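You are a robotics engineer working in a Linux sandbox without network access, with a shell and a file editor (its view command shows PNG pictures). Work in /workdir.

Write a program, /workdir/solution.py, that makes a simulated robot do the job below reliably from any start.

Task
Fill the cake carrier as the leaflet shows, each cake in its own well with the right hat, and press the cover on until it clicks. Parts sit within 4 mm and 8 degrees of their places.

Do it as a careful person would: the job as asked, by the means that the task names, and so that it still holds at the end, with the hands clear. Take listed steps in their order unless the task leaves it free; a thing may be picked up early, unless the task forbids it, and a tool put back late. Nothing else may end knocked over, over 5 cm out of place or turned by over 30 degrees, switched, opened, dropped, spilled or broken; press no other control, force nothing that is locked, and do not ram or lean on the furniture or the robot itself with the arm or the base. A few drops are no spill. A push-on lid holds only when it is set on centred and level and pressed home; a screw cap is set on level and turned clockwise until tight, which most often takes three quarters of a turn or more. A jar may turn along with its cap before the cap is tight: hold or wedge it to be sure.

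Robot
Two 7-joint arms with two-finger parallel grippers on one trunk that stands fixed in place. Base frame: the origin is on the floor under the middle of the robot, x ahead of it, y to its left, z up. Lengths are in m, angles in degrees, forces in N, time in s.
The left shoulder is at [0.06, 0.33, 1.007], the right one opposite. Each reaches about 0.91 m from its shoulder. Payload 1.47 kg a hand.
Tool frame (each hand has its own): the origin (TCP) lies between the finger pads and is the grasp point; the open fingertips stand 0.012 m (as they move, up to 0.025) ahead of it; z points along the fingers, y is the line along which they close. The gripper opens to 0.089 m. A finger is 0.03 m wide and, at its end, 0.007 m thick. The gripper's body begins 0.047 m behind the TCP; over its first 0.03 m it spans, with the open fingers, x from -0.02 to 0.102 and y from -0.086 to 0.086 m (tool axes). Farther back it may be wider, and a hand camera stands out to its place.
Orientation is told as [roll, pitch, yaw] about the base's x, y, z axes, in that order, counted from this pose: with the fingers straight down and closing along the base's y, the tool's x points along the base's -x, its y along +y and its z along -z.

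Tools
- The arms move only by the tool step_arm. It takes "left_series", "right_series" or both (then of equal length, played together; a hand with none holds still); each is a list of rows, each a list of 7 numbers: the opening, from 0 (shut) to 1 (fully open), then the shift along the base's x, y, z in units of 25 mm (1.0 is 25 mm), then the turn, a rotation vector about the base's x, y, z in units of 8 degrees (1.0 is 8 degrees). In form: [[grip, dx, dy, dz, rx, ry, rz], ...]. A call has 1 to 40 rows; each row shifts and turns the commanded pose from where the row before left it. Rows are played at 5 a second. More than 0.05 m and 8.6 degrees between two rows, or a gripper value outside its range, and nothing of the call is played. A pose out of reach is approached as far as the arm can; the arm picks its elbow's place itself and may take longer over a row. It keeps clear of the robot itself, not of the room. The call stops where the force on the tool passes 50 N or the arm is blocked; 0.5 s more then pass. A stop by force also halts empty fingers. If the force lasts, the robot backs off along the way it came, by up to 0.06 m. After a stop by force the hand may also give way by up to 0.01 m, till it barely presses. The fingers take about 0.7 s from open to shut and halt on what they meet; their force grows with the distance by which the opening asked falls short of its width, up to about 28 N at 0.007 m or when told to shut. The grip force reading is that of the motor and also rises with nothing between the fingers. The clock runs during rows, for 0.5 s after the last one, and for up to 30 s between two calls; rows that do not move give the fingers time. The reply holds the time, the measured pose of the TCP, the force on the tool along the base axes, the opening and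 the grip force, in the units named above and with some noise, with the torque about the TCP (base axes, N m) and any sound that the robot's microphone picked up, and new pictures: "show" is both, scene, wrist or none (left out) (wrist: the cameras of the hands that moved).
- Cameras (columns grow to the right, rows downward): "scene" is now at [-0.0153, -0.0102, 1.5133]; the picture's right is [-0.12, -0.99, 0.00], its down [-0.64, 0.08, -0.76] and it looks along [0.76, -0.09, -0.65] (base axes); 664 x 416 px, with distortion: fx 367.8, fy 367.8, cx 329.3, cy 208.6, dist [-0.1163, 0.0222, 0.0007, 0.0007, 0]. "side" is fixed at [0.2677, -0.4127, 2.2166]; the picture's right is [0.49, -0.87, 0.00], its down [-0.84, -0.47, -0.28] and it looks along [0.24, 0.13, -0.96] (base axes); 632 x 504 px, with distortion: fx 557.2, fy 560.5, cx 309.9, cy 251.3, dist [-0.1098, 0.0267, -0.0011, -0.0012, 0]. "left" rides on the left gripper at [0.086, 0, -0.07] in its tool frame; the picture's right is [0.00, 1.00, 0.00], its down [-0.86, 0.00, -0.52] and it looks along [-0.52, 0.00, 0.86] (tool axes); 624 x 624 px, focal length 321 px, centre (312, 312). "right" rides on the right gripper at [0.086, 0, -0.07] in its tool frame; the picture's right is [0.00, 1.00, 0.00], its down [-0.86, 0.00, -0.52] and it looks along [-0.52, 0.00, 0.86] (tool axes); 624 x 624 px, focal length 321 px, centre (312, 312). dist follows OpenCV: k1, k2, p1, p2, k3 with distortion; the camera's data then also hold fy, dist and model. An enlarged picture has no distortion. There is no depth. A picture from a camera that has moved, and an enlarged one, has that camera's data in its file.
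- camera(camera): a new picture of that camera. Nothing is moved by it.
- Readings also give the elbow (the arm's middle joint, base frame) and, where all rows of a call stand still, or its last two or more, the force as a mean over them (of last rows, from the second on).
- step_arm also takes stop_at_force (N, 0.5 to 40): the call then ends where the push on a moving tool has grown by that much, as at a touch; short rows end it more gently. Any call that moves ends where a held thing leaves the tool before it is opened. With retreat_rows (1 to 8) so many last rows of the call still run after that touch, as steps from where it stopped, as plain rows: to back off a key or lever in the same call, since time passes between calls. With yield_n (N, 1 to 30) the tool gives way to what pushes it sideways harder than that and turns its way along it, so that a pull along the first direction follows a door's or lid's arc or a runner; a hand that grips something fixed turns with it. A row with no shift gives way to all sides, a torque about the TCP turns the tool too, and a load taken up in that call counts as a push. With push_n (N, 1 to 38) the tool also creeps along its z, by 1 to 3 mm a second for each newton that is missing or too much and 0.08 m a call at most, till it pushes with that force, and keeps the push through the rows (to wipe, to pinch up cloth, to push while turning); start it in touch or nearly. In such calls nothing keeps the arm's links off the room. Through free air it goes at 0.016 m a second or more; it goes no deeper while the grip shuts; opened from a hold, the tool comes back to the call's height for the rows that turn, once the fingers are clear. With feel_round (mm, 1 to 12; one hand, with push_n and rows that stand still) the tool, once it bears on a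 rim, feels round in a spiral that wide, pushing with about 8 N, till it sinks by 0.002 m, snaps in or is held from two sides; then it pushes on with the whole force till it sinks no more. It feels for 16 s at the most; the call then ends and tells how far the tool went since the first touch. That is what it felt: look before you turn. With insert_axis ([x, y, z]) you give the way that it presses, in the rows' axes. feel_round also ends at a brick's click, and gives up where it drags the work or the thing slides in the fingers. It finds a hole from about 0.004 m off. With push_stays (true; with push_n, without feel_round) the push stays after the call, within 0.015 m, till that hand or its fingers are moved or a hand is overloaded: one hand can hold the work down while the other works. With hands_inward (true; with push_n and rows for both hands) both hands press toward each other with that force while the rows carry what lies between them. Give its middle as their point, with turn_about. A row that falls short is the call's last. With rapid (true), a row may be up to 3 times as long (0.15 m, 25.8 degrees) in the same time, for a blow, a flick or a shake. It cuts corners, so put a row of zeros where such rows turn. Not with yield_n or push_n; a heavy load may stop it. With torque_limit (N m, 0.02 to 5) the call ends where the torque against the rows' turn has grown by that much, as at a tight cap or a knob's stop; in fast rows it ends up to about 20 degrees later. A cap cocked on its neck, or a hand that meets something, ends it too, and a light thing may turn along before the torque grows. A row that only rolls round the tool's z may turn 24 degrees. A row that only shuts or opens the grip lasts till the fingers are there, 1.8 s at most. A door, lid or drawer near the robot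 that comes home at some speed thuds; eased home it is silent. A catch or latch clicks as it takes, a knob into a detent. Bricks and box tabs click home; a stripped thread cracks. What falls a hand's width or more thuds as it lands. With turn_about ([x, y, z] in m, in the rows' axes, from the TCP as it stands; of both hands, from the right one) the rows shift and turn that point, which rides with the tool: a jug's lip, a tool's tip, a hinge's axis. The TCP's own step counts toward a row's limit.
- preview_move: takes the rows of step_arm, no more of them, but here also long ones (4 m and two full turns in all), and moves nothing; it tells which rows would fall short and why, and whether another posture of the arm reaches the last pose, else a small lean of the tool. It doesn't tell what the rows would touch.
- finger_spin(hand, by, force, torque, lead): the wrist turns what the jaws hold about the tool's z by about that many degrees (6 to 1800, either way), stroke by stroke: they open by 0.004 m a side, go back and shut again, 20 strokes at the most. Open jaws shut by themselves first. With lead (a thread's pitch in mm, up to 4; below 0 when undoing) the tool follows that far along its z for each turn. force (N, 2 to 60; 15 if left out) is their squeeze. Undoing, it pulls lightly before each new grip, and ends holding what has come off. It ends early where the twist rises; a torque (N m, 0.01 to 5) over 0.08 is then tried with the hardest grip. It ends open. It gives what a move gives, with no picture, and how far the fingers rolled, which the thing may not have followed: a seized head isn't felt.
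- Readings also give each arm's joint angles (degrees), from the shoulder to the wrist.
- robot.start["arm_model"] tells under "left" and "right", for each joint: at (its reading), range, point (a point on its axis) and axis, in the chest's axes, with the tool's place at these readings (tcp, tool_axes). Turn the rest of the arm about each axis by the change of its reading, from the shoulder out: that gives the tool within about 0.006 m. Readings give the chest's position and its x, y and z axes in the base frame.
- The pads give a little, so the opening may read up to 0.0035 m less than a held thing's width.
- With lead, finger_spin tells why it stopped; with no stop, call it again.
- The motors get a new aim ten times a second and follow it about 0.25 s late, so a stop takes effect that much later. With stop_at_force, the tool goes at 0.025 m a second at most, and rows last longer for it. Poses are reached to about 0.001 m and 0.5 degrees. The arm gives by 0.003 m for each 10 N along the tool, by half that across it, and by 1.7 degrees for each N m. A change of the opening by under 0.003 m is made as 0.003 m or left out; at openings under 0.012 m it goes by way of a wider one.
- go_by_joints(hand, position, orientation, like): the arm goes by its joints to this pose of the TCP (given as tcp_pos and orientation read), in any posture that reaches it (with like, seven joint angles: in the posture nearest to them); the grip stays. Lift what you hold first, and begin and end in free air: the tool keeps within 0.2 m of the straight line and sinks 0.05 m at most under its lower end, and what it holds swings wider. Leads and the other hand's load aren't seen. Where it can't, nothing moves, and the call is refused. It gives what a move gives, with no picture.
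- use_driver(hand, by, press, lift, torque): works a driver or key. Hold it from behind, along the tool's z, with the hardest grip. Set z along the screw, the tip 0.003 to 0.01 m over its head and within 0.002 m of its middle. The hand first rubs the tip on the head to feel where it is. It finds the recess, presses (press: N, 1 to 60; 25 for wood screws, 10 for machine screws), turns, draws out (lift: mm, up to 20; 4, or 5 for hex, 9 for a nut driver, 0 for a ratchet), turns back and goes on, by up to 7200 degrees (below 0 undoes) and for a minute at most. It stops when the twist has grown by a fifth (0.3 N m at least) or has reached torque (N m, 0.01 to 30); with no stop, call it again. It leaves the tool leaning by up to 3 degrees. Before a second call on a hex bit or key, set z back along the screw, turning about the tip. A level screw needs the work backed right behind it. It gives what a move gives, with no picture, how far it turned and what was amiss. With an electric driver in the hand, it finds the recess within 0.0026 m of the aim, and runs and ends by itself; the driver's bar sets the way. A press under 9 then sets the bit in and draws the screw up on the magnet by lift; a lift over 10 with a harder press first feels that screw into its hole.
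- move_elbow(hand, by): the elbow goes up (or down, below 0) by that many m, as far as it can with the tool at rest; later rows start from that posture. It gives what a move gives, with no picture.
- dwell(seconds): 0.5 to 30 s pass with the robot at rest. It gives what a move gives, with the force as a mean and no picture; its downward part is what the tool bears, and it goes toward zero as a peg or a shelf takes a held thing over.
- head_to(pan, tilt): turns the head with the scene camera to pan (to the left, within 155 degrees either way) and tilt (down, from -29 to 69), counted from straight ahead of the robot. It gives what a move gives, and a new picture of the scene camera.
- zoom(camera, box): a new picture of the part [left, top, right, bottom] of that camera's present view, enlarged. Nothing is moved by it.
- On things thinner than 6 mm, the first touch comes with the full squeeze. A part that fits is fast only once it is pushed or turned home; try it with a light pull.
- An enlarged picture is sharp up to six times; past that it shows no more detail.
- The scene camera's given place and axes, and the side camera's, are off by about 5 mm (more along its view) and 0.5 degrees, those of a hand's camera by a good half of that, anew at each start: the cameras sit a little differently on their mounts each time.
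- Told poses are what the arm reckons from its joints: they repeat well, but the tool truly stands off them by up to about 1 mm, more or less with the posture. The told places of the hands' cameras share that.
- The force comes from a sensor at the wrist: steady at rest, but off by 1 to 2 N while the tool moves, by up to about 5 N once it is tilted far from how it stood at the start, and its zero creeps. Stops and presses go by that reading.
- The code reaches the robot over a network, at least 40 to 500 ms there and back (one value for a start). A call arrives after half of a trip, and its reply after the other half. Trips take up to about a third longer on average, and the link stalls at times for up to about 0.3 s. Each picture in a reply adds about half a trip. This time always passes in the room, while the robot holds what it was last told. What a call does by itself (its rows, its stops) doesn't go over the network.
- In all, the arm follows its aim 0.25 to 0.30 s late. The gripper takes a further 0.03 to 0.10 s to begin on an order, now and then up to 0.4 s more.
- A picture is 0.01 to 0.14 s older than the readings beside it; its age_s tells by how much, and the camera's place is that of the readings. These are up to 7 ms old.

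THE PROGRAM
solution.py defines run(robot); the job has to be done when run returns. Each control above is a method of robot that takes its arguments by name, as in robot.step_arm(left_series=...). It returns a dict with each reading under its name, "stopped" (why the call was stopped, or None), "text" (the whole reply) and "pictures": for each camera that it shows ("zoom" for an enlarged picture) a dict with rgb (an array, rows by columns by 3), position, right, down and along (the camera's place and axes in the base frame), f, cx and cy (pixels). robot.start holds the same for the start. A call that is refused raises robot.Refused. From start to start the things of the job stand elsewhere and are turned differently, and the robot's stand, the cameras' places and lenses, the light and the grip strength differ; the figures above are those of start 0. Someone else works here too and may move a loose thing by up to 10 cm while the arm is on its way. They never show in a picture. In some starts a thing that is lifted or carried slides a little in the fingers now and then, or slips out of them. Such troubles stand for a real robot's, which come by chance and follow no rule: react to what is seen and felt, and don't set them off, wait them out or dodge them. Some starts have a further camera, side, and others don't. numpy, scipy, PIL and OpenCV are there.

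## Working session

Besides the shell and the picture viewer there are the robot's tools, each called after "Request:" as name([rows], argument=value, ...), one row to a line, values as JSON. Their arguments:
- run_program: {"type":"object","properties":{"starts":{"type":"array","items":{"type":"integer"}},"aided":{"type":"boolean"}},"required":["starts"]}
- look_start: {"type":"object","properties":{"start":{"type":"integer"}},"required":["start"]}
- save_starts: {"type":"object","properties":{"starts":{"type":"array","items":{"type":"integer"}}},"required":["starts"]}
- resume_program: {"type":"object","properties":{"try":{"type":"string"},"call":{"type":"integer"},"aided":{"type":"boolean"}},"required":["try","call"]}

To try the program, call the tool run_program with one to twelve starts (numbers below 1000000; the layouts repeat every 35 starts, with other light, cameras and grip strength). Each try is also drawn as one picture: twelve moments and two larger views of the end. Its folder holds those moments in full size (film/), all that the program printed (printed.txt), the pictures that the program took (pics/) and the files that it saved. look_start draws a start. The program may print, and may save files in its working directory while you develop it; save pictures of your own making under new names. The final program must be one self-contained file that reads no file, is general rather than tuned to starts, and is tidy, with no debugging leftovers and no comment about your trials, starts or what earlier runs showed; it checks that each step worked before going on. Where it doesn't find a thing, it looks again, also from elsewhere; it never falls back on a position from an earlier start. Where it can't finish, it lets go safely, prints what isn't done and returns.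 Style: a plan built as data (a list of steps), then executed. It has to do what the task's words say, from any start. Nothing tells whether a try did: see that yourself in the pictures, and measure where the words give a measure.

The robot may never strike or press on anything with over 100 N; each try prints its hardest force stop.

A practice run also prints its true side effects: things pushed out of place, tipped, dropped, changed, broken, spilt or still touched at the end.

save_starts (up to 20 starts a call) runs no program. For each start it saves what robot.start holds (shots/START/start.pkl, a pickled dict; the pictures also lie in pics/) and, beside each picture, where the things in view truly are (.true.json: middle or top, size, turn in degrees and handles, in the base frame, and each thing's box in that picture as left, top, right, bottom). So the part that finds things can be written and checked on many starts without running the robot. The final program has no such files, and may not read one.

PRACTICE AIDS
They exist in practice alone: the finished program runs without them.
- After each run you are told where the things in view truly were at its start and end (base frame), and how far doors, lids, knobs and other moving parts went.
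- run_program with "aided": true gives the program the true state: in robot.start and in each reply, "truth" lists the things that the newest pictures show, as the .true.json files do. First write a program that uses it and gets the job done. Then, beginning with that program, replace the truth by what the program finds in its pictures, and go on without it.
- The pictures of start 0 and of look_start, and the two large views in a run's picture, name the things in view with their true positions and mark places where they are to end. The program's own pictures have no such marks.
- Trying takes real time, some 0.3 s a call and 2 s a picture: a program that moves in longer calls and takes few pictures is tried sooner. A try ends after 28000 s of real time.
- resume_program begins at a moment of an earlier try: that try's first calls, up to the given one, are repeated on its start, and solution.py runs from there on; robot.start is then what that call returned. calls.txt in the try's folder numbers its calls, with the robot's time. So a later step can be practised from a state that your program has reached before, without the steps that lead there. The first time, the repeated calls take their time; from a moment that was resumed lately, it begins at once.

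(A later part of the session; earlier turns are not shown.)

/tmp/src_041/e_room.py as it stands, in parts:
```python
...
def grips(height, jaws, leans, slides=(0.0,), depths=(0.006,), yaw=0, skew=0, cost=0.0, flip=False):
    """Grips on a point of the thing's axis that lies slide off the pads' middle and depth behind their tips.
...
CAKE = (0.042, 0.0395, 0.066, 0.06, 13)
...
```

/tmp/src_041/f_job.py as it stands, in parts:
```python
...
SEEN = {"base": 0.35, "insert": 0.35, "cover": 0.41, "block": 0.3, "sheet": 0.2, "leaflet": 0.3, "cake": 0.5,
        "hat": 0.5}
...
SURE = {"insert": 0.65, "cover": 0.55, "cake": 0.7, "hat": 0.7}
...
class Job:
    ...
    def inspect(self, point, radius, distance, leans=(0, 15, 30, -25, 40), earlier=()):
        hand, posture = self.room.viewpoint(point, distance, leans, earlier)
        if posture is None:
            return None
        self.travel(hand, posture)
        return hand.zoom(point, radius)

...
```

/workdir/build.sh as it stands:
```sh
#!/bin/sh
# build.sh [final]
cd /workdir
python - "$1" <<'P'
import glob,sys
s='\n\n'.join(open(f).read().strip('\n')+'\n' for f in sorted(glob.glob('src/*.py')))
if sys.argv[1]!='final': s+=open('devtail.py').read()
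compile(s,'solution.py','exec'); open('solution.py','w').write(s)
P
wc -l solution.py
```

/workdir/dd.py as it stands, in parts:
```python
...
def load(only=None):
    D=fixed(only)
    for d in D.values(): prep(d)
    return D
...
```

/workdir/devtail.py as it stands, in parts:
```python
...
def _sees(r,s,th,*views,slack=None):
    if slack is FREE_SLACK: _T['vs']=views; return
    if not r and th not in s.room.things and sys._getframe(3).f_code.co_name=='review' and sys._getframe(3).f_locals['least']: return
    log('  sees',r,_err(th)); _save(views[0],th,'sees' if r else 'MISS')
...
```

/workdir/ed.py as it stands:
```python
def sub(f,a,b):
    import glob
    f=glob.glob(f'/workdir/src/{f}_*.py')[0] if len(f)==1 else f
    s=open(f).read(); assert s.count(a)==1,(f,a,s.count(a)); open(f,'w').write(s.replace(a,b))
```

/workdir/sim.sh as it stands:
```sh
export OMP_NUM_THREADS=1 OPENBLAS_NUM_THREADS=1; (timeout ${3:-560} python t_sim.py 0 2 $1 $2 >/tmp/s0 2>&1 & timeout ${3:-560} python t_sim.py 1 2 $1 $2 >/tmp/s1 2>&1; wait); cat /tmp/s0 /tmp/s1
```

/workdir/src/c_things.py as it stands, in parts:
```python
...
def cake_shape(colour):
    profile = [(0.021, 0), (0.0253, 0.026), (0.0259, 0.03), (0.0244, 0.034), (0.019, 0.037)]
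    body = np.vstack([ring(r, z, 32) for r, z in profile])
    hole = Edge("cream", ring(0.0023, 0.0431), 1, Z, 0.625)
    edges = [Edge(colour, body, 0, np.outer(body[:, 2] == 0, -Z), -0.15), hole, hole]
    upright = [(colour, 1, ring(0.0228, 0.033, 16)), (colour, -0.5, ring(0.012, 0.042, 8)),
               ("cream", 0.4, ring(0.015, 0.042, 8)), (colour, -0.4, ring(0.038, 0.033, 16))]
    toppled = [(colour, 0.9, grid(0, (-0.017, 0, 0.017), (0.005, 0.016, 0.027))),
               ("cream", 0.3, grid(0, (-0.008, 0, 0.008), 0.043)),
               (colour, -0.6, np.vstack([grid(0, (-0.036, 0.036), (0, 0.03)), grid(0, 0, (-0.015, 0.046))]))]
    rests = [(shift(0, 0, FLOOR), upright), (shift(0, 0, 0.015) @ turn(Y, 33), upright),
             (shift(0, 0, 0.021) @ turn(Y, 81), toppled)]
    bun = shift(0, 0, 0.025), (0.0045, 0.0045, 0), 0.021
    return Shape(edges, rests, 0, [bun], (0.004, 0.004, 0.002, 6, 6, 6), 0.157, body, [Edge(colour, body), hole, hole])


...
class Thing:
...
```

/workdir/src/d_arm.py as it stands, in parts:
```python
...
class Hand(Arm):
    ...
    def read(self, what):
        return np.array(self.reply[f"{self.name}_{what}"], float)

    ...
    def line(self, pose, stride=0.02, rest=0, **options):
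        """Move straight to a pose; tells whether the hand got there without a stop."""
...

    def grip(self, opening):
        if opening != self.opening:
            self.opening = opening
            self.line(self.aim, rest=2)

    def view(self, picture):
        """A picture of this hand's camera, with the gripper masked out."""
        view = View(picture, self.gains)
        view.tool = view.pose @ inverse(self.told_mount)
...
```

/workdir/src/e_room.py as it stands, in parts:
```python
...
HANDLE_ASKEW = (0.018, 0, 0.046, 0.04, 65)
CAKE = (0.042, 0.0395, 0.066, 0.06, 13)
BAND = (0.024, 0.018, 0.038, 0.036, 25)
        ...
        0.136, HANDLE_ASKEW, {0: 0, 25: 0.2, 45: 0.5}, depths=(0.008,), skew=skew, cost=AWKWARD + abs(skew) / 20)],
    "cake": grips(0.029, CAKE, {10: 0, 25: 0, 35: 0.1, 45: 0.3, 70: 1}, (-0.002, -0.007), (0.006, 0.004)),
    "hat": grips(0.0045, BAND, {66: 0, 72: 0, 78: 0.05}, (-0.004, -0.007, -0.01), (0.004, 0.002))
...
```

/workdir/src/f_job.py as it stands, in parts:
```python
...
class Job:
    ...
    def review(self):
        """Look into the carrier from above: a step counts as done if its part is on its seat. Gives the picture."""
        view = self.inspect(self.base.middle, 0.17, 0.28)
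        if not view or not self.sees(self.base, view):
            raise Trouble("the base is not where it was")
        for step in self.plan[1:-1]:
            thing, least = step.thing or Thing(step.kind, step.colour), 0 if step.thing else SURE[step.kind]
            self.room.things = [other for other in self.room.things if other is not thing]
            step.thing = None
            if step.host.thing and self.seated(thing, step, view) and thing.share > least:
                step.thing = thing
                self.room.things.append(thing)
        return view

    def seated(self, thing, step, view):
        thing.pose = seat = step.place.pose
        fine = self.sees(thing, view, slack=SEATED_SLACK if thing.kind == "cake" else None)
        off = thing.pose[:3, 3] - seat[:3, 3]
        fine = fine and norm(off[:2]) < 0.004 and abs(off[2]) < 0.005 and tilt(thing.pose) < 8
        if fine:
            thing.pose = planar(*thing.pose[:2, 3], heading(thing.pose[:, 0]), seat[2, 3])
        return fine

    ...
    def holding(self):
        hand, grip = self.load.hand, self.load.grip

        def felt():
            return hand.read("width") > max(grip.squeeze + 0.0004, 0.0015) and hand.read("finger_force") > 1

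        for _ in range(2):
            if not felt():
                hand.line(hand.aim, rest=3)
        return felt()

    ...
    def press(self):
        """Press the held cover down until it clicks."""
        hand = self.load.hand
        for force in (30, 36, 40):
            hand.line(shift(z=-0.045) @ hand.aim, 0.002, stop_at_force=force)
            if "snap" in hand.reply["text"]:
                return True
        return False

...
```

Request:
run_program(starts=[711,6,7,12,713], aided=true)

```text
start 711: the program ran to its end; ended at 656 s after 468 calls; force stops 0; side effects: none; picture: runs/053_start711/film.png
truly, at the start (base frame, m): teal carrier base middle [0.715, -0.021, 0.751], turned -15.0 degrees; white six well insert middle [0.83, 0.293, 0.761], turned -89.0 degrees; lemon bite cake middle [0.622, 0.287, 0.767], turned -86.0 degrees; blue hat pick middle [0.527, -0.131, 0.751], turned -176.0 degrees; red velvet bite cake middle [0.527, 0.429, 0.765], turned -164.0 degrees; green hat pick middle [0.513, -0.344, 0.75], turned 154.0 degrees; chocolate bite cake middle [0.634, 0.377, 0.767], turned -19.0 degrees; pink hat pick middle [0.697, -0.185, 0.751], turned -83.0 degrees; chocolate bite cake middle [0.628, 0.2, 0.767], turned -86.0 degrees; pink hat pick middle [0.62, -0.586, 0.75], turned 179.0 degrees; red velvet bite cake middle [0.547, 0.193, 0.767], turned -86.0 degrees; green hat pick middle [0.552, 0.002, 0.75], turned -122.0 degrees; lemon bite cake middle [0.54, 0.281, 0.767], turned -86.0 degrees; blue hat pick middle [0.539, -0.359, 0.76], turned -105.0 degrees; clear carrier cover middle [0.769, -0.419, 0.811], turned -102.0 degrees; pick block middle [0.58, -0.323, 0.752], turned -90.0 degrees
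truly, at the end (base frame, m): teal carrier base middle [0.715, -0.021, 0.751], turned -15.0 degrees; white six well insert middle [0.83, 0.293, 0.761], turned -89.0 degrees; lemon bite cake middle [0.636, 0.285, 0.767], turned -93.0 degrees; blue hat pick middle [0.527, -0.131, 0.751], turned -176.0 degrees; red velvet bite cake middle [0.533, 0.431, 0.765], turned -173.0 degrees; green hat pick middle [0.513, -0.344, 0.75], turned 154.0 degrees; chocolate bite cake middle [0.642, 0.378, 0.767], turned -22.0 degrees; pink hat pick middle [0.697, -0.185, 0.751], turned -83.0 degrees; chocolate bite cake middle [0.635, 0.197, 0.767], turned -84.0 degrees; pink hat pick middle [0.62, -0.586, 0.75], turned 179.0 degrees; red velvet bite cake middle [0.555, 0.19, 0.767], turned -82.0 degrees; green hat pick middle [0.552, 0.002, 0.75], turned -122.0 degrees; lemon bite cake middle [0.562, 0.364, 0.767], turned -87.0 degrees; blue hat pick middle [0.539, -0.359, 0.76], turned -105.0 degrees; clear carrier cover middle [0.769, -0.419, 0.811], turned -102.0 degrees; pick block middle [0.58, -0.323, 0.752], turned -90.0 degrees
[129 203s] cho 45 L+.L.L..L+.L++.. e-1.0/1.1 F1.4/2.2 last2.0 q0.92>0.89
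[205 305s] cho 46 LL.L.L..LL.. e-0.4/0.4 F0.3/1.4 last1.7 q0.95>0.94
[289 416s] lem 46 L+.LL.L+LLL+LLL+ e-0.4/0.7 F0.8/1.5 last1.8 q0.91>0.90
[308 442s] lem 45 .. absent e0.1/0.1 F0.0/0.1 last0.1 q0.91>0.22
[390 552s] red 45 L+.L.L+L+L+.L+.L. e0.1/1.1 F0.7/1.8 last1.5 q0.91>0.93
[466 652s] red 46 ...L+L..L..LL e-1.2/0.4 F1.0/2.2 last1.5 q0.94>0.83
[466 652s] {58: 10, 66: 7, 80: 8, 'dn': 8}
calls 468 sim 656s real 985s cpu 23s mem 298

start 6: the program ran to its end; ended at 772 s after 497 calls; force stops 0; side effects: none; picture: runs/053_start6/film.png
truly, at the start (base frame, m): teal carrier base middle [0.625, -0.177, 0.751], turned -95.0 degrees; white six well insert middle [0.737, 0.141, 0.761], turned -93.0 degrees; lemon bite cake middle [0.604, 0.128, 0.767], turned -95.0 degrees; blue hat pick middle [0.509, -0.379, 0.78], turned -171.0 degrees; red velvet bite cake middle [0.504, 0.212, 0.767], turned -120.0 degrees; green hat pick middle [0.445, -0.615, 0.757], turned 158.0 degrees; chocolate bite cake middle [0.611, 0.215, 0.767], turned -95.0 degrees; pink hat pick middle [0.639, -0.701, 0.75], turned 155.0 degrees; chocolate bite cake middle [0.596, 0.04, 0.767], turned -95.0 degrees; pink hat pick middle [0.717, -0.277, 0.758], turned 107.0 degrees; red velvet bite cake middle [0.487, -0.035, 0.763], turned 102.0 degrees; green hat pick middle [0.418, -0.421, 0.751], turned -44.0 degrees; lemon bite cake middle [0.522, 0.135, 0.767], turned -95.0 degrees; blue hat pick middle [0.786, -0.38, 0.751], turned 60.0 degrees; clear carrier cover middle [0.647, -0.471, 0.811], turned -97.0 degrees; pick block middle [0.491, -0.451, 0.752], turned -101.0 degrees
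truly, at the end (base frame, m): teal carrier base middle [0.625, -0.177, 0.751], turned -95.0 degrees; white six well insert middle [0.737, 0.141, 0.761], turned -93.0 degrees; lemon bite cake middle [0.606, 0.13, 0.767], turned -101.0 degrees; blue hat pick middle [0.509, -0.379, 0.78], turned -171.0 degrees; red velvet bite cake middle [0.508, 0.211, 0.767], turned -129.0 degrees; green hat pick middle [0.445, -0.615, 0.757], turned 158.0 degrees; chocolate bite cake middle [0.613, 0.214, 0.767], turned -92.0 degrees; pink hat pick middle [0.639, -0.701, 0.75], turned 155.0 degrees; chocolate bite cake middle [0.6, 0.044, 0.767], turned -92.0 degrees; pink hat pick middle [0.717, -0.277, 0.758], turned 107.0 degrees; red velvet bite cake middle [0.486, -0.034, 0.763], turned 101.0 degrees; green hat pick middle [0.418, -0.421, 0.751], turned -44.0 degrees; lemon bite cake middle [0.525, 0.134, 0.767], turned -92.0 degrees; blue hat pick middle [0.786, -0.38, 0.751], turned 60.0 degrees; clear carrier cover middle [0.647, -0.471, 0.811], turned -97.0 degrees; pick block middle [0.491, -0.451, 0.752], turned -101.0 degrees
[116 206s] lem 45 ............ e0.9/0.9 F2.0/2.7 last2.4 q0.87>0.92
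[192 319s] lem 46 ......L.^L... e-0.1/0.9 F1.5/2.0 last1.9 q0.95>0.95
[267 430s] red 46 L+..L...L...L e-0.5/0.5 F1.8/2.2 last2.5 q0.91>0.93
[342 541s] red 45 ...........L e0.5/0.9 F2.0/2.7 last2.9 q0.80>0.85
[416 650s] cho 45 ............ e0.9/0.9 F2.4/2.5 last2.6 q0.93>0.93
[494 767s] cho 46 .L+L........L e-0.5/0.5 F1.2/2.1 last1.8 q0.90>0.85
[494 767s] {58: 2, 66: 1, 80: 2, 'dn': 5}
calls 497 sim 772s real 1147s cpu 24s mem 305

start 7: the program ran to its end; ended at 858 s after 475 calls; force stops 0; side effects: none; picture: runs/053_start7/film.png
truly, at the start (base frame, m): teal carrier base middle [0.673, 0.038, 0.751], turned 25.0 degrees; white six well insert middle [0.744, 0.359, 0.761], turned -87.0 degrees; lemon bite cake middle [0.585, 0.352, 0.767], turned -78.0 degrees; blue hat pick middle [0.693, -0.17, 0.75], turned -174.0 degrees; red velvet bite cake middle [0.486, 0.421, 0.767], turned -78.0 degrees; green hat pick middle [0.661, -0.371, 0.75], turned 147.0 degrees; chocolate bite cake middle [0.599, 0.524, 0.763], turned 141.0 degrees; pink hat pick middle [0.53, -0.369, 0.751], turned 162.0 degrees; chocolate bite cake middle [0.577, 0.275, 0.767], turned -157.0 degrees; pink hat pick middle [0.591, -0.457, 0.75], turned 61.0 degrees; red velvet bite cake middle [0.507, 0.228, 0.767], turned 30.0 degrees; green hat pick middle [0.537, -0.153, 0.751], turned -22.0 degrees; lemon bite cake middle [0.505, 0.335, 0.767], turned -78.0 degrees; blue hat pick middle [0.676, -0.3, 0.751], turned -153.0 degrees; clear carrier cover middle [0.854, -0.273, 0.811], turned -8.0 degrees; pick block middle [0.604, -0.273, 0.752], turned -84.0 degrees
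truly, at the end (base frame, m): teal carrier base middle [0.673, 0.038, 0.751], turned 25.0 degrees; white six well insert middle [0.744, 0.359, 0.761], turned -87.0 degrees; lemon bite cake middle [0.588, 0.352, 0.767], turned -77.0 degrees; blue hat pick middle [0.693, -0.17, 0.75], turned -174.0 degrees; red velvet bite cake middle [0.492, 0.422, 0.767], turned -77.0 degrees; green hat pick middle [0.661, -0.371, 0.75], turned 147.0 degrees; chocolate bite cake middle [0.608, 0.525, 0.763], turned 132.0 degrees; pink hat pick middle [0.53, -0.369, 0.751], turned 162.0 degrees; chocolate bite cake middle [0.581, 0.272, 0.767], turned -163.0 degrees; pink hat pick middle [0.591, -0.457, 0.75], turned 61.0 degrees; red velvet bite cake middle [0.512, 0.228, 0.767], turned 34.0 degrees; green hat pick middle [0.537, -0.153, 0.751], turned -22.0 degrees; lemon bite cake middle [0.509, 0.335, 0.767], turned -77.0 degrees; blue hat pick middle [0.676, -0.3, 0.751], turned -153.0 degrees; clear carrier cover middle [0.854, -0.273, 0.811], turned -8.0 degrees; pick block middle [0.604, -0.273, 0.752], turned -84.0 degrees
[111 211s] cho 45 .......L..L. e0.5/1.0 F2.2/2.5 last2.4 q0.93>0.91
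[184 341s] cho 46 .L....^.L..L. e0.0/0.4 F0.1/1.8 last1.9 q0.90>0.93
[257 469s] red 46 L+....L...... e0.0/0.6 F0.1/2.3 last1.8 q0.88>0.94
[330 598s] red 45 L...L...L... e0.1/1.0 F1.8/2.4 last2.2 q0.88>0.96
[400 722s] lem 45 ............ e-0.1/1.4 F2.0/2.6 last2.9 q0.90>0.94
[473 852s] lem 46 ....L..LL... e0.4/0.9 F1.5/2.2 last2.4 q0.94>0.88
[473 852s] {58: 6, 66: 2, 80: 2, 'dn': 3}
calls 475 sim 858s real 1199s cpu 20s mem 297

start 12: the program ran to its end; ended at 662 s after 476 calls; force stops 0; side effects: none; picture: runs/053_start12/film.png
truly, at the start (base frame, m): teal carrier base middle [0.689, 0.001, 0.751], turned -83.0 degrees; white six well insert middle [0.762, 0.345, 0.761], turned -91.0 degrees; lemon bite cake middle [0.6, 0.287, 0.767], turned -83.0 degrees; blue hat pick middle [0.524, 0.085, 0.751], turned -2.0 degrees; red velvet bite cake middle [0.484, 0.355, 0.767], turned -11.0 degrees; green hat pick middle [0.519, -0.173, 0.75], turned -169.0 degrees; chocolate bite cake middle [0.601, 0.418, 0.767], turned 16.0 degrees; pink hat pick middle [0.571, -0.129, 0.751], turned -101.0 degrees; chocolate bite cake middle [0.631, 0.183, 0.767], turned -107.0 degrees; pink hat pick middle [0.496, -0.008, 0.75], turned 63.0 degrees; red velvet bite cake middle [0.508, 0.181, 0.767], turned -15.0 degrees; green hat pick middle [0.885, 0.083, 0.75], turned -69.0 degrees; lemon bite cake middle [0.475, 0.261, 0.765], turned -5.0 degrees; blue hat pick middle [0.829, -0.128, 0.75], turned 119.0 degrees; clear carrier cover middle [0.822, -0.358, 0.811], turned 116.0 degrees; small baking sheet middle [0.559, 0.282, 0.742], turned -83.0 degrees
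truly, at the end (base frame, m): teal carrier base middle [0.689, 0.001, 0.751], turned -83.0 degrees; white six well insert middle [0.762, 0.345, 0.761], turned -91.0 degrees; lemon bite cake middle [0.604, 0.286, 0.767], turned -87.0 degrees; blue hat pick middle [0.524, 0.085, 0.751], turned -2.0 degrees; red velvet bite cake middle [0.488, 0.355, 0.767], turned -15.0 degrees; green hat pick middle [0.519, -0.173, 0.75], turned -169.0 degrees; chocolate bite cake middle [0.606, 0.42, 0.767], turned 12.0 degrees; pink hat pick middle [0.571, -0.129, 0.751], turned -101.0 degrees; chocolate bite cake middle [0.633, 0.182, 0.767], turned -112.0 degrees; pink hat pick middle [0.496, -0.008, 0.75], turned 63.0 degrees; red velvet bite cake middle [0.51, 0.181, 0.767], turned -18.0 degrees; green hat pick middle [0.885, 0.083, 0.75], turned -69.0 degrees; lemon bite cake middle [0.475, 0.261, 0.765], turned -3.0 degrees; blue hat pick middle [0.829, -0.128, 0.75], turned 119.0 degrees; clear carrier cover middle [0.822, -0.358, 0.811], turned 116.0 degrees; pick block middle [0.616, -0.31, 0.752], turned -83.0 degrees
[111 168s] lem 45 ..........L+.^ e0.2/0.8 F1.2/2.1 last1.8 q0.91>0.92
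[183 267s] lem 46 .......L.L.. e-0.1/0.9 F1.4/1.9 last1.9 q0.92>0.89
[255 365s] red 46 ...L.....L.. e-0.1/0.2 F1.2/1.7 last1.6 q0.86>0.84
[329 467s] red 45 ..LLL.....L. e0.2/0.6 F1.3/1.8 last1.6 q0.92>0.91
[401 562s] cho 45 ..v.....L.... e0.2/0.6 F1.2/2.0 last1.9 q0.90>0.85
[474 659s] cho 46 L+L.......... e-0.4/0.2 F1.2/1.6 last1.7 q0.77>0.83
[474 659s] {58: 2, 66: 3, 80: 3, 'dn': 4}
calls 476 sim 662s real 1018s cpu 18s mem 300

start 713: the program ran to its end; ended at 812 s after 488 calls; force stops 0; side effects: none; picture: runs/053_start713/film.png
truly, at the start (base frame, m): teal carrier base middle [0.61, -0.168, 0.751], turned -99.0 degrees; white six well insert middle [0.699, 0.092, 0.761], turned -93.0 degrees; lemon bite cake middle [0.57, 0.116, 0.767], turned -75.0 degrees; blue hat pick middle [0.402, -0.426, 0.76], turned -100.0 degrees; red velvet bite cake middle [0.458, 0.264, 0.767], turned 154.0 degrees; green hat pick middle [0.407, -0.203, 0.75], turned 11.0 degrees; chocolate bite cake middle [0.559, 0.219, 0.767], turned -95.0 degrees; pink hat pick middle [0.66, -0.637, 0.751], turned -100.0 degrees; chocolate bite cake middle [0.543, 0.044, 0.767], turned -95.0 degrees; pink hat pick middle [0.502, -0.387, 0.751], turned -7.0 degrees; red velvet bite cake middle [0.424, 0.002, 0.766], turned 105.0 degrees; green hat pick middle [0.536, -0.655, 0.751], turned 15.0 degrees; lemon bite cake middle [0.47, 0.139, 0.767], turned -95.0 degrees; blue hat pick middle [0.408, -0.355, 0.759], turned -107.0 degrees; clear carrier cover middle [0.612, -0.477, 0.811], turned -96.0 degrees; small baking sheet middle [0.511, 0.135, 0.742], turned -95.0 degrees
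truly, at the end (base frame, m): teal carrier base middle [0.61, -0.168, 0.751], turned -99.0 degrees; white six well insert middle [0.699, 0.092, 0.761], turned -93.0 degrees; lemon bite cake middle [0.573, 0.119, 0.767], turned -75.0 degrees; blue hat pick middle [0.402, -0.426, 0.76], turned -100.0 degrees; red velvet bite cake middle [0.46, 0.264, 0.767], turned 158.0 degrees; green hat pick middle [0.407, -0.203, 0.75], turned 11.0 degrees; chocolate bite cake middle [0.563, 0.218, 0.767], turned -97.0 degrees; pink hat pick middle [0.66, -0.637, 0.751], turned -100.0 degrees; chocolate bite cake middle [0.549, 0.048, 0.767], turned -96.0 degrees; pink hat pick middle [0.502, -0.387, 0.751], turned -7.0 degrees; red velvet bite cake middle [0.431, -0.006, 0.765], turned 102.0 degrees; green hat pick middle [0.536, -0.655, 0.751], turned 15.0 degrees; lemon bite cake middle [0.473, 0.137, 0.767], turned -92.0 degrees; blue hat pick middle [0.408, -0.355, 0.759], turned -107.0 degrees; clear carrier cover middle [0.612, -0.477, 0.811], turned -96.0 degrees; pick block middle [0.441, -0.456, 0.752], turned -95.0 degrees
[119 223s] lem 45 ............ e1.0/1.2 F2.0/2.6 last2.4 q0.96>0.95
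[195 348s] lem 46 ...L..v...... e0.4/0.6 F1.2/1.8 last1.9 q0.79>0.79
[269 466s] red 46 ...........^. e0.8/0.8 F1.5/2.0 last1.8 q0.99>0.98
[339 575s] red 45 ............ e1.0/1.4 F2.2/2.7 last2.6 q0.88>0.95
[409 684s] cho 45 ............ e1.4/1.4 F2.3/2.5 last2.7 q0.83>0.84
[485 807s] cho 46 .L.L..^...... e0.4/0.8 F1.1/1.8 last1.7 q0.85>0.76
[485 807s] {58: 0, 66: 1, 80: 0, 'dn': 2}
calls 488 sim 812s real 1170s cpu 27s mem 297
```

```bash
cd /workdir && cp /tmp/final_v1.py solution.py
```

```text
(no output)
```

```bash
cd /workdir && python - <<'E'
from ed import sub
sub('e','CAKE = (0.042, 0.0395, 0.066, 0.06, 13)','CAKE = (0.046, 0.045, 0.066, 0.06, 13)')
sub('e','grips(0.029, CAKE, {10: 0, 25: 0,','grips(0.028, CAKE, {10: 0.2, 25: 0,')
sub('c','6, 6, 6), 0.157, body','6, 6, 6), 0.085, body')
sub('d','''    def grip(self, opening):
        if opening != self.opening:
            self.opening = opening
            self.line(self.aim, rest=2)
''','''    def grip(self, opening):
        """Set the fingers to an opening and let them come to rest there; on a soft thing they may rebound."""
        if opening != self.opening:
            self.opening = opening
            for _ in range(5):
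                if self.line(self.aim, rest=2):
                    break
''')
sub('f','''        hand, grip = self.load.hand, self.load.grip

        def felt():
            return hand.read("width") > max(grip.squeeze + 0.0004, 0.0015) and hand.read("finger_force") > 1
''','''        hand = self.load.hand

        def felt():
            return hand.read("width") > 0.0015 and hand.read("finger_force") > 0.8
''')
sub('f','''            thing, least = step.thing or Thing(step.kind, step.colour), 0 if step.thing else SURE[step.kind]
''','''            thing, known = step.thing or Thing(step.kind, step.colour), bool(step.thing)
''')
sub('f','''self.seated(thing, step, view) and thing.share > least:''','''self.seated(thing, step, view) and (known or self.confirm(thing, step, view)):''')
sub('f','''    def seated(self, thing, step, view):
''','''    def confirm(self, thing, step, view):
        """Whether a part that has turned up on its seat in a view plainly sits there, also as seen from the side."""
        if thing.share < SURE[thing.kind]:
            return False
        side = self.inspect(thing.middle, thing.radius + 0.015, 0.25, (15, 30, 0, -25), [view])
        return bool(side) and self.seated(thing, step, side) and thing.share > SEEN[thing.kind]

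    def seated(self, thing, step, view):
''')
sub('devtail.py',"sys._getframe(3).f_locals['least']","not sys._getframe(3).f_locals['known']")
E
grep -h "NOT HOLDING" runs/0[234]*/log.txt | awk '{print $5,$6}' | sort | uniq -c | sort -k2 | awk '{printf "%s/%s ",$2,$3}'; echo; grep "PRINT.*cake" runs/0[1234]*/log.txt | sed 's/log.txt.*PRINT//' | sed 's/the .* cake/cake/' | sort | uniq -c | cut -c1-90; ./build.sh; awk 'length>120' src/*.py
```

```text
0.0/20.5 0.0/20.6 0.0/20.7 0.0/20.8 0.0/20.9 0.0/21.0 0.0/21.1 0.0/21.3 0.0/21.7 0.0/21.8 0.0/21.9 0.0/22.0 0.0/22.1 0.0/22.2 0.0/22.3 0.0/22.4 0.0/22.5 0.0/22.6 0.0/22.7 0.0/22.8 0.0/22.9 0.0/23.0 0.0/23.1 0.0/23.2 0.0/23.4 0.0072/0.0 0.0072/0.1 0.0072/0.2 0.0119/0.0 0.0119/0.1 0.012/0.0 0.0152/7.9 0.0167/0.0 0.0167/0.1 0.0172/0.0 0.0172/0.1 0.0175/0.0 0.0175/0.1 0.0175/0.2 0.0176/0.0 0.0176/0.1 0.0179/0.1 0.018/0.0 0.018/0.1 0.018/0.2 0.0181/0.0 0.0181/0.1 0.0182/0.0 0.0184/0.0 0.0184/0.1 0.0185/0.0 0.0185/0.1 0.0188/0.0 0.0188/0.1 0.0396/0.0 0.0419/0.0 0.0419/0.2 0.0419/3.3 0.0419/3.5 0.0419/3.9 0.0423/0.0 0.0423/0.1 0.0424/0.0 0.0424/0.1 0.0425/0.0 0.0425/0.1 0.0428/0.0 0.0428/0.1 0.0428/0.2 0.0429/0.0 0.0429/0.1 0.0431/0.0 0.0431/0.1 0.0431/3.6 0.0432/0.0 0.0432/0.1 0.0433/0.0 0.0433/0.1 0.0433/0.2 0.0437/0.0 0.0437/0.1 0.0443/0.0 0.0443/0.1 0.0444/0.0 0.0444/0.2 0.0446/0.6 0.0462/0.9 
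      1 runs/018_start4/ Not in place: lemon cake, red velvet cake, red velvet cake, lemon
      1 runs/018_start4/ cake does not go into its place
      9 runs/018_start4/ cake is not to be seen in the fingers
      1 runs/018_start4/ cake is not where it was
      1 runs/018_start4/ no red velvet cake is to be seen
      1 runs/019_start4/ Not in place: lemon cake, blue hat, pink hat, green hat, green ha
      1 runs/019_start4/ cake is not where it was
      1 runs/020_start2/ Not in place: red velvet cake, red velvet cake, lemon cake, choco
      2 runs/020_start2/ cake does not go into its place
      1 runs/020_start2/ cake missed
      1 runs/020_start3/ cake slipped out of the fingers
      1 runs/020_start4/ cake is not where it was
      1 runs/020_start8/ Not in place: red velvet cake, red velvet cake, lemon cake, choco
      2 runs/020_start8/ cake does not go into its place
      1 runs/020_start8/ cake missed
      1 runs/021_start6/ Not in place: insert, lemon cake, red velvet cake, chocolate cake
      1 runs/021_start7/ cake missed
      1 runs/024_start12/ Not in place: insert, lemon cake, red velvet cake, chocolate cak
      1 runs/024_start13/ cake missed
      1 runs/024_start16/ cake is not where it was
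      1 runs/024_start18/ cake slipped out of the fingers
      1 runs/024_start5/ cake missed
      1 runs/024_start6/ cake slipped out of the fingers
      1 runs/025_start12/ cake missed
      1 runs/030_start0/ cake missed
      1 runs/030_start0/ cake slipped out of the fingers
      1 runs/030_start12/ Not in place: lemon cake, red velvet cake, chocolate cake, choco
      2 runs/030_start12/ cake slipped out of the fingers
      2 runs/030_start12/ there is no way to take cake
      1 runs/030_start2/ Not in place: chocolate cake, lemon cake, blue hat, pink hat, gre
      3 runs/030_start2/ cake slipped out of the fingers
      1 runs/030_start3/ cake missed
      2 runs/030_start3/ cake slipped out of the fingers
      1 runs/030_start4/ cake slipped out of the fingers
      1 runs/030_start4/ there is no way to take cake
      3 runs/030_start6/ cake does not go into its place
      2 runs/030_start6/ cake slipped out of the fingers
      2 runs/030_start7/ cake is not where it was
      1 runs/030_start7/ cake missed
      1 runs/030_start7/ cake slipped out of the fingers
      1 runs/030_start7/ there is no way to take cake
      1 runs/031_start0/ cake slipped out of the fingers
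      2 runs/031_start12/ cake slipped out of the fingers
      1 runs/031_start2/ cake slipped out of the fingers
      1 runs/031_start4/ cake slipped out of the fingers
      2 runs/031_start7/ cake slipped out of the fingers
      1 runs/037_start3/ cake missed
      1 runs/039_start21/ cake is not where it was
      1 runs/039_start24/ cake does not go into its place
      1 runs/040_start20/ cake is not where it was
      1 runs/044_start711/ cake does not sit right
2068 solution.py
```

```bash
cd /workdir && sh sim.sh 0 1 | cut -c1-60
```

```text
0 0 ok l25 l35 r10 r25 l25 l10 l10 r66 r105> r66 r72 r120> r
0 2 ok r20 r10 r25 r10 l25 r25 l10 r92> r66 r105> r66 r105> 
0 5 ok l25 r25 r25 r25 l25 l25 l25 r66 r120> l66 r66 l66 r10
0 7 ok l10 l25 l10 l10 l10 l25 l10 l120> l66 r66 l92> l66 r1
0 9 ok l35 r25 l35 r10 l10 l10 l10 l92> l66 r66 r66 r120> l6
0 12 ok l10 l25 l10 l10 l10 l10 l10 r66 r66 r66 l66 r66 r105
0 14 ok l25 l25 r25 l25 l25 l10 l10 r66 r66 r92> r66 r105P> 
0 1 ok l10 l25 r10 r10 l25 l10 l10 r72 r120> l66 r66 r66 r10
0 3 ok l25 r25 l25 r25 l25 l10 l10 r66 r66 r105> l66 r92P> r
0 6 ok r60!> l25 r25 r10 r10 l25 l10 l10 r105> l66 r66 r60 r
0 8 ok l25 r25 r25 r10 l45 l10 l10 r92> r66 r105> r66 r66 r6
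0 11 ok l25> l20 r25 l35 r25 l25 l10 l10 r66 r66 l92> l66 r1
0 13 ok r35 r25 r10 r10 l10 l10 l10 r120> l66 r66 r66 r66 r1
0 18 ok l10 l10 r10 l10 l10 l10 r25 r66 r66 r66 l66 r105> l6
```

```bash
cd /workdir && ls && cat build.sh && md5sum solution.py /tmp/final_v1.py && wc -l src/*.py
```

```text
F.pkl
a.py
b.py
b2.py
build.sh
dd.py
devlib.py
devtail.py
dl.py
dv.py
ed.py
exp.py
exp2.py
exp3.py
exp5.py
exp6.py
exp7.py
exp8.py
exp_hat.py
gripstats.py
inject.py
inject2.py
kin.py
lg.sh
mont.py
pics
refine.py
runs
shots
sim.sh
solution.py
src
start0
stats.py
t4.py
t5.py
t_around.py
t_fall.py
t_find.py
t_plan.py
t_sim.py
t_start.py
t_state.py
t_table.py
tab.py
tables.pkl
#!/bin/sh
# build.sh [final]
cd /workdir
python - "$1" <<'P'
import glob,sys
s='\n\n'.join(open(f).read().strip('\n')+'\n' for f in sorted(glob.glob('src/*.py')))
if sys.argv[1]!='final': s+=open('devtail.py').read()
compile(s,'solution.py','exec'); open('solution.py','w').write(s)
P
wc -l solution.py
a6e862660a9036f9e6fab66c66531348  solution.py
4278ba589cd244b3f8d8f711c788046e  /tmp/final_v1.py
   98 src/a_geom.py
  216 src/b_view.py
  278 src/c_things.py
  387 src/d_arm.py
  338 src/e_room.py
  639 src/f_job.py
 1956 total
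```

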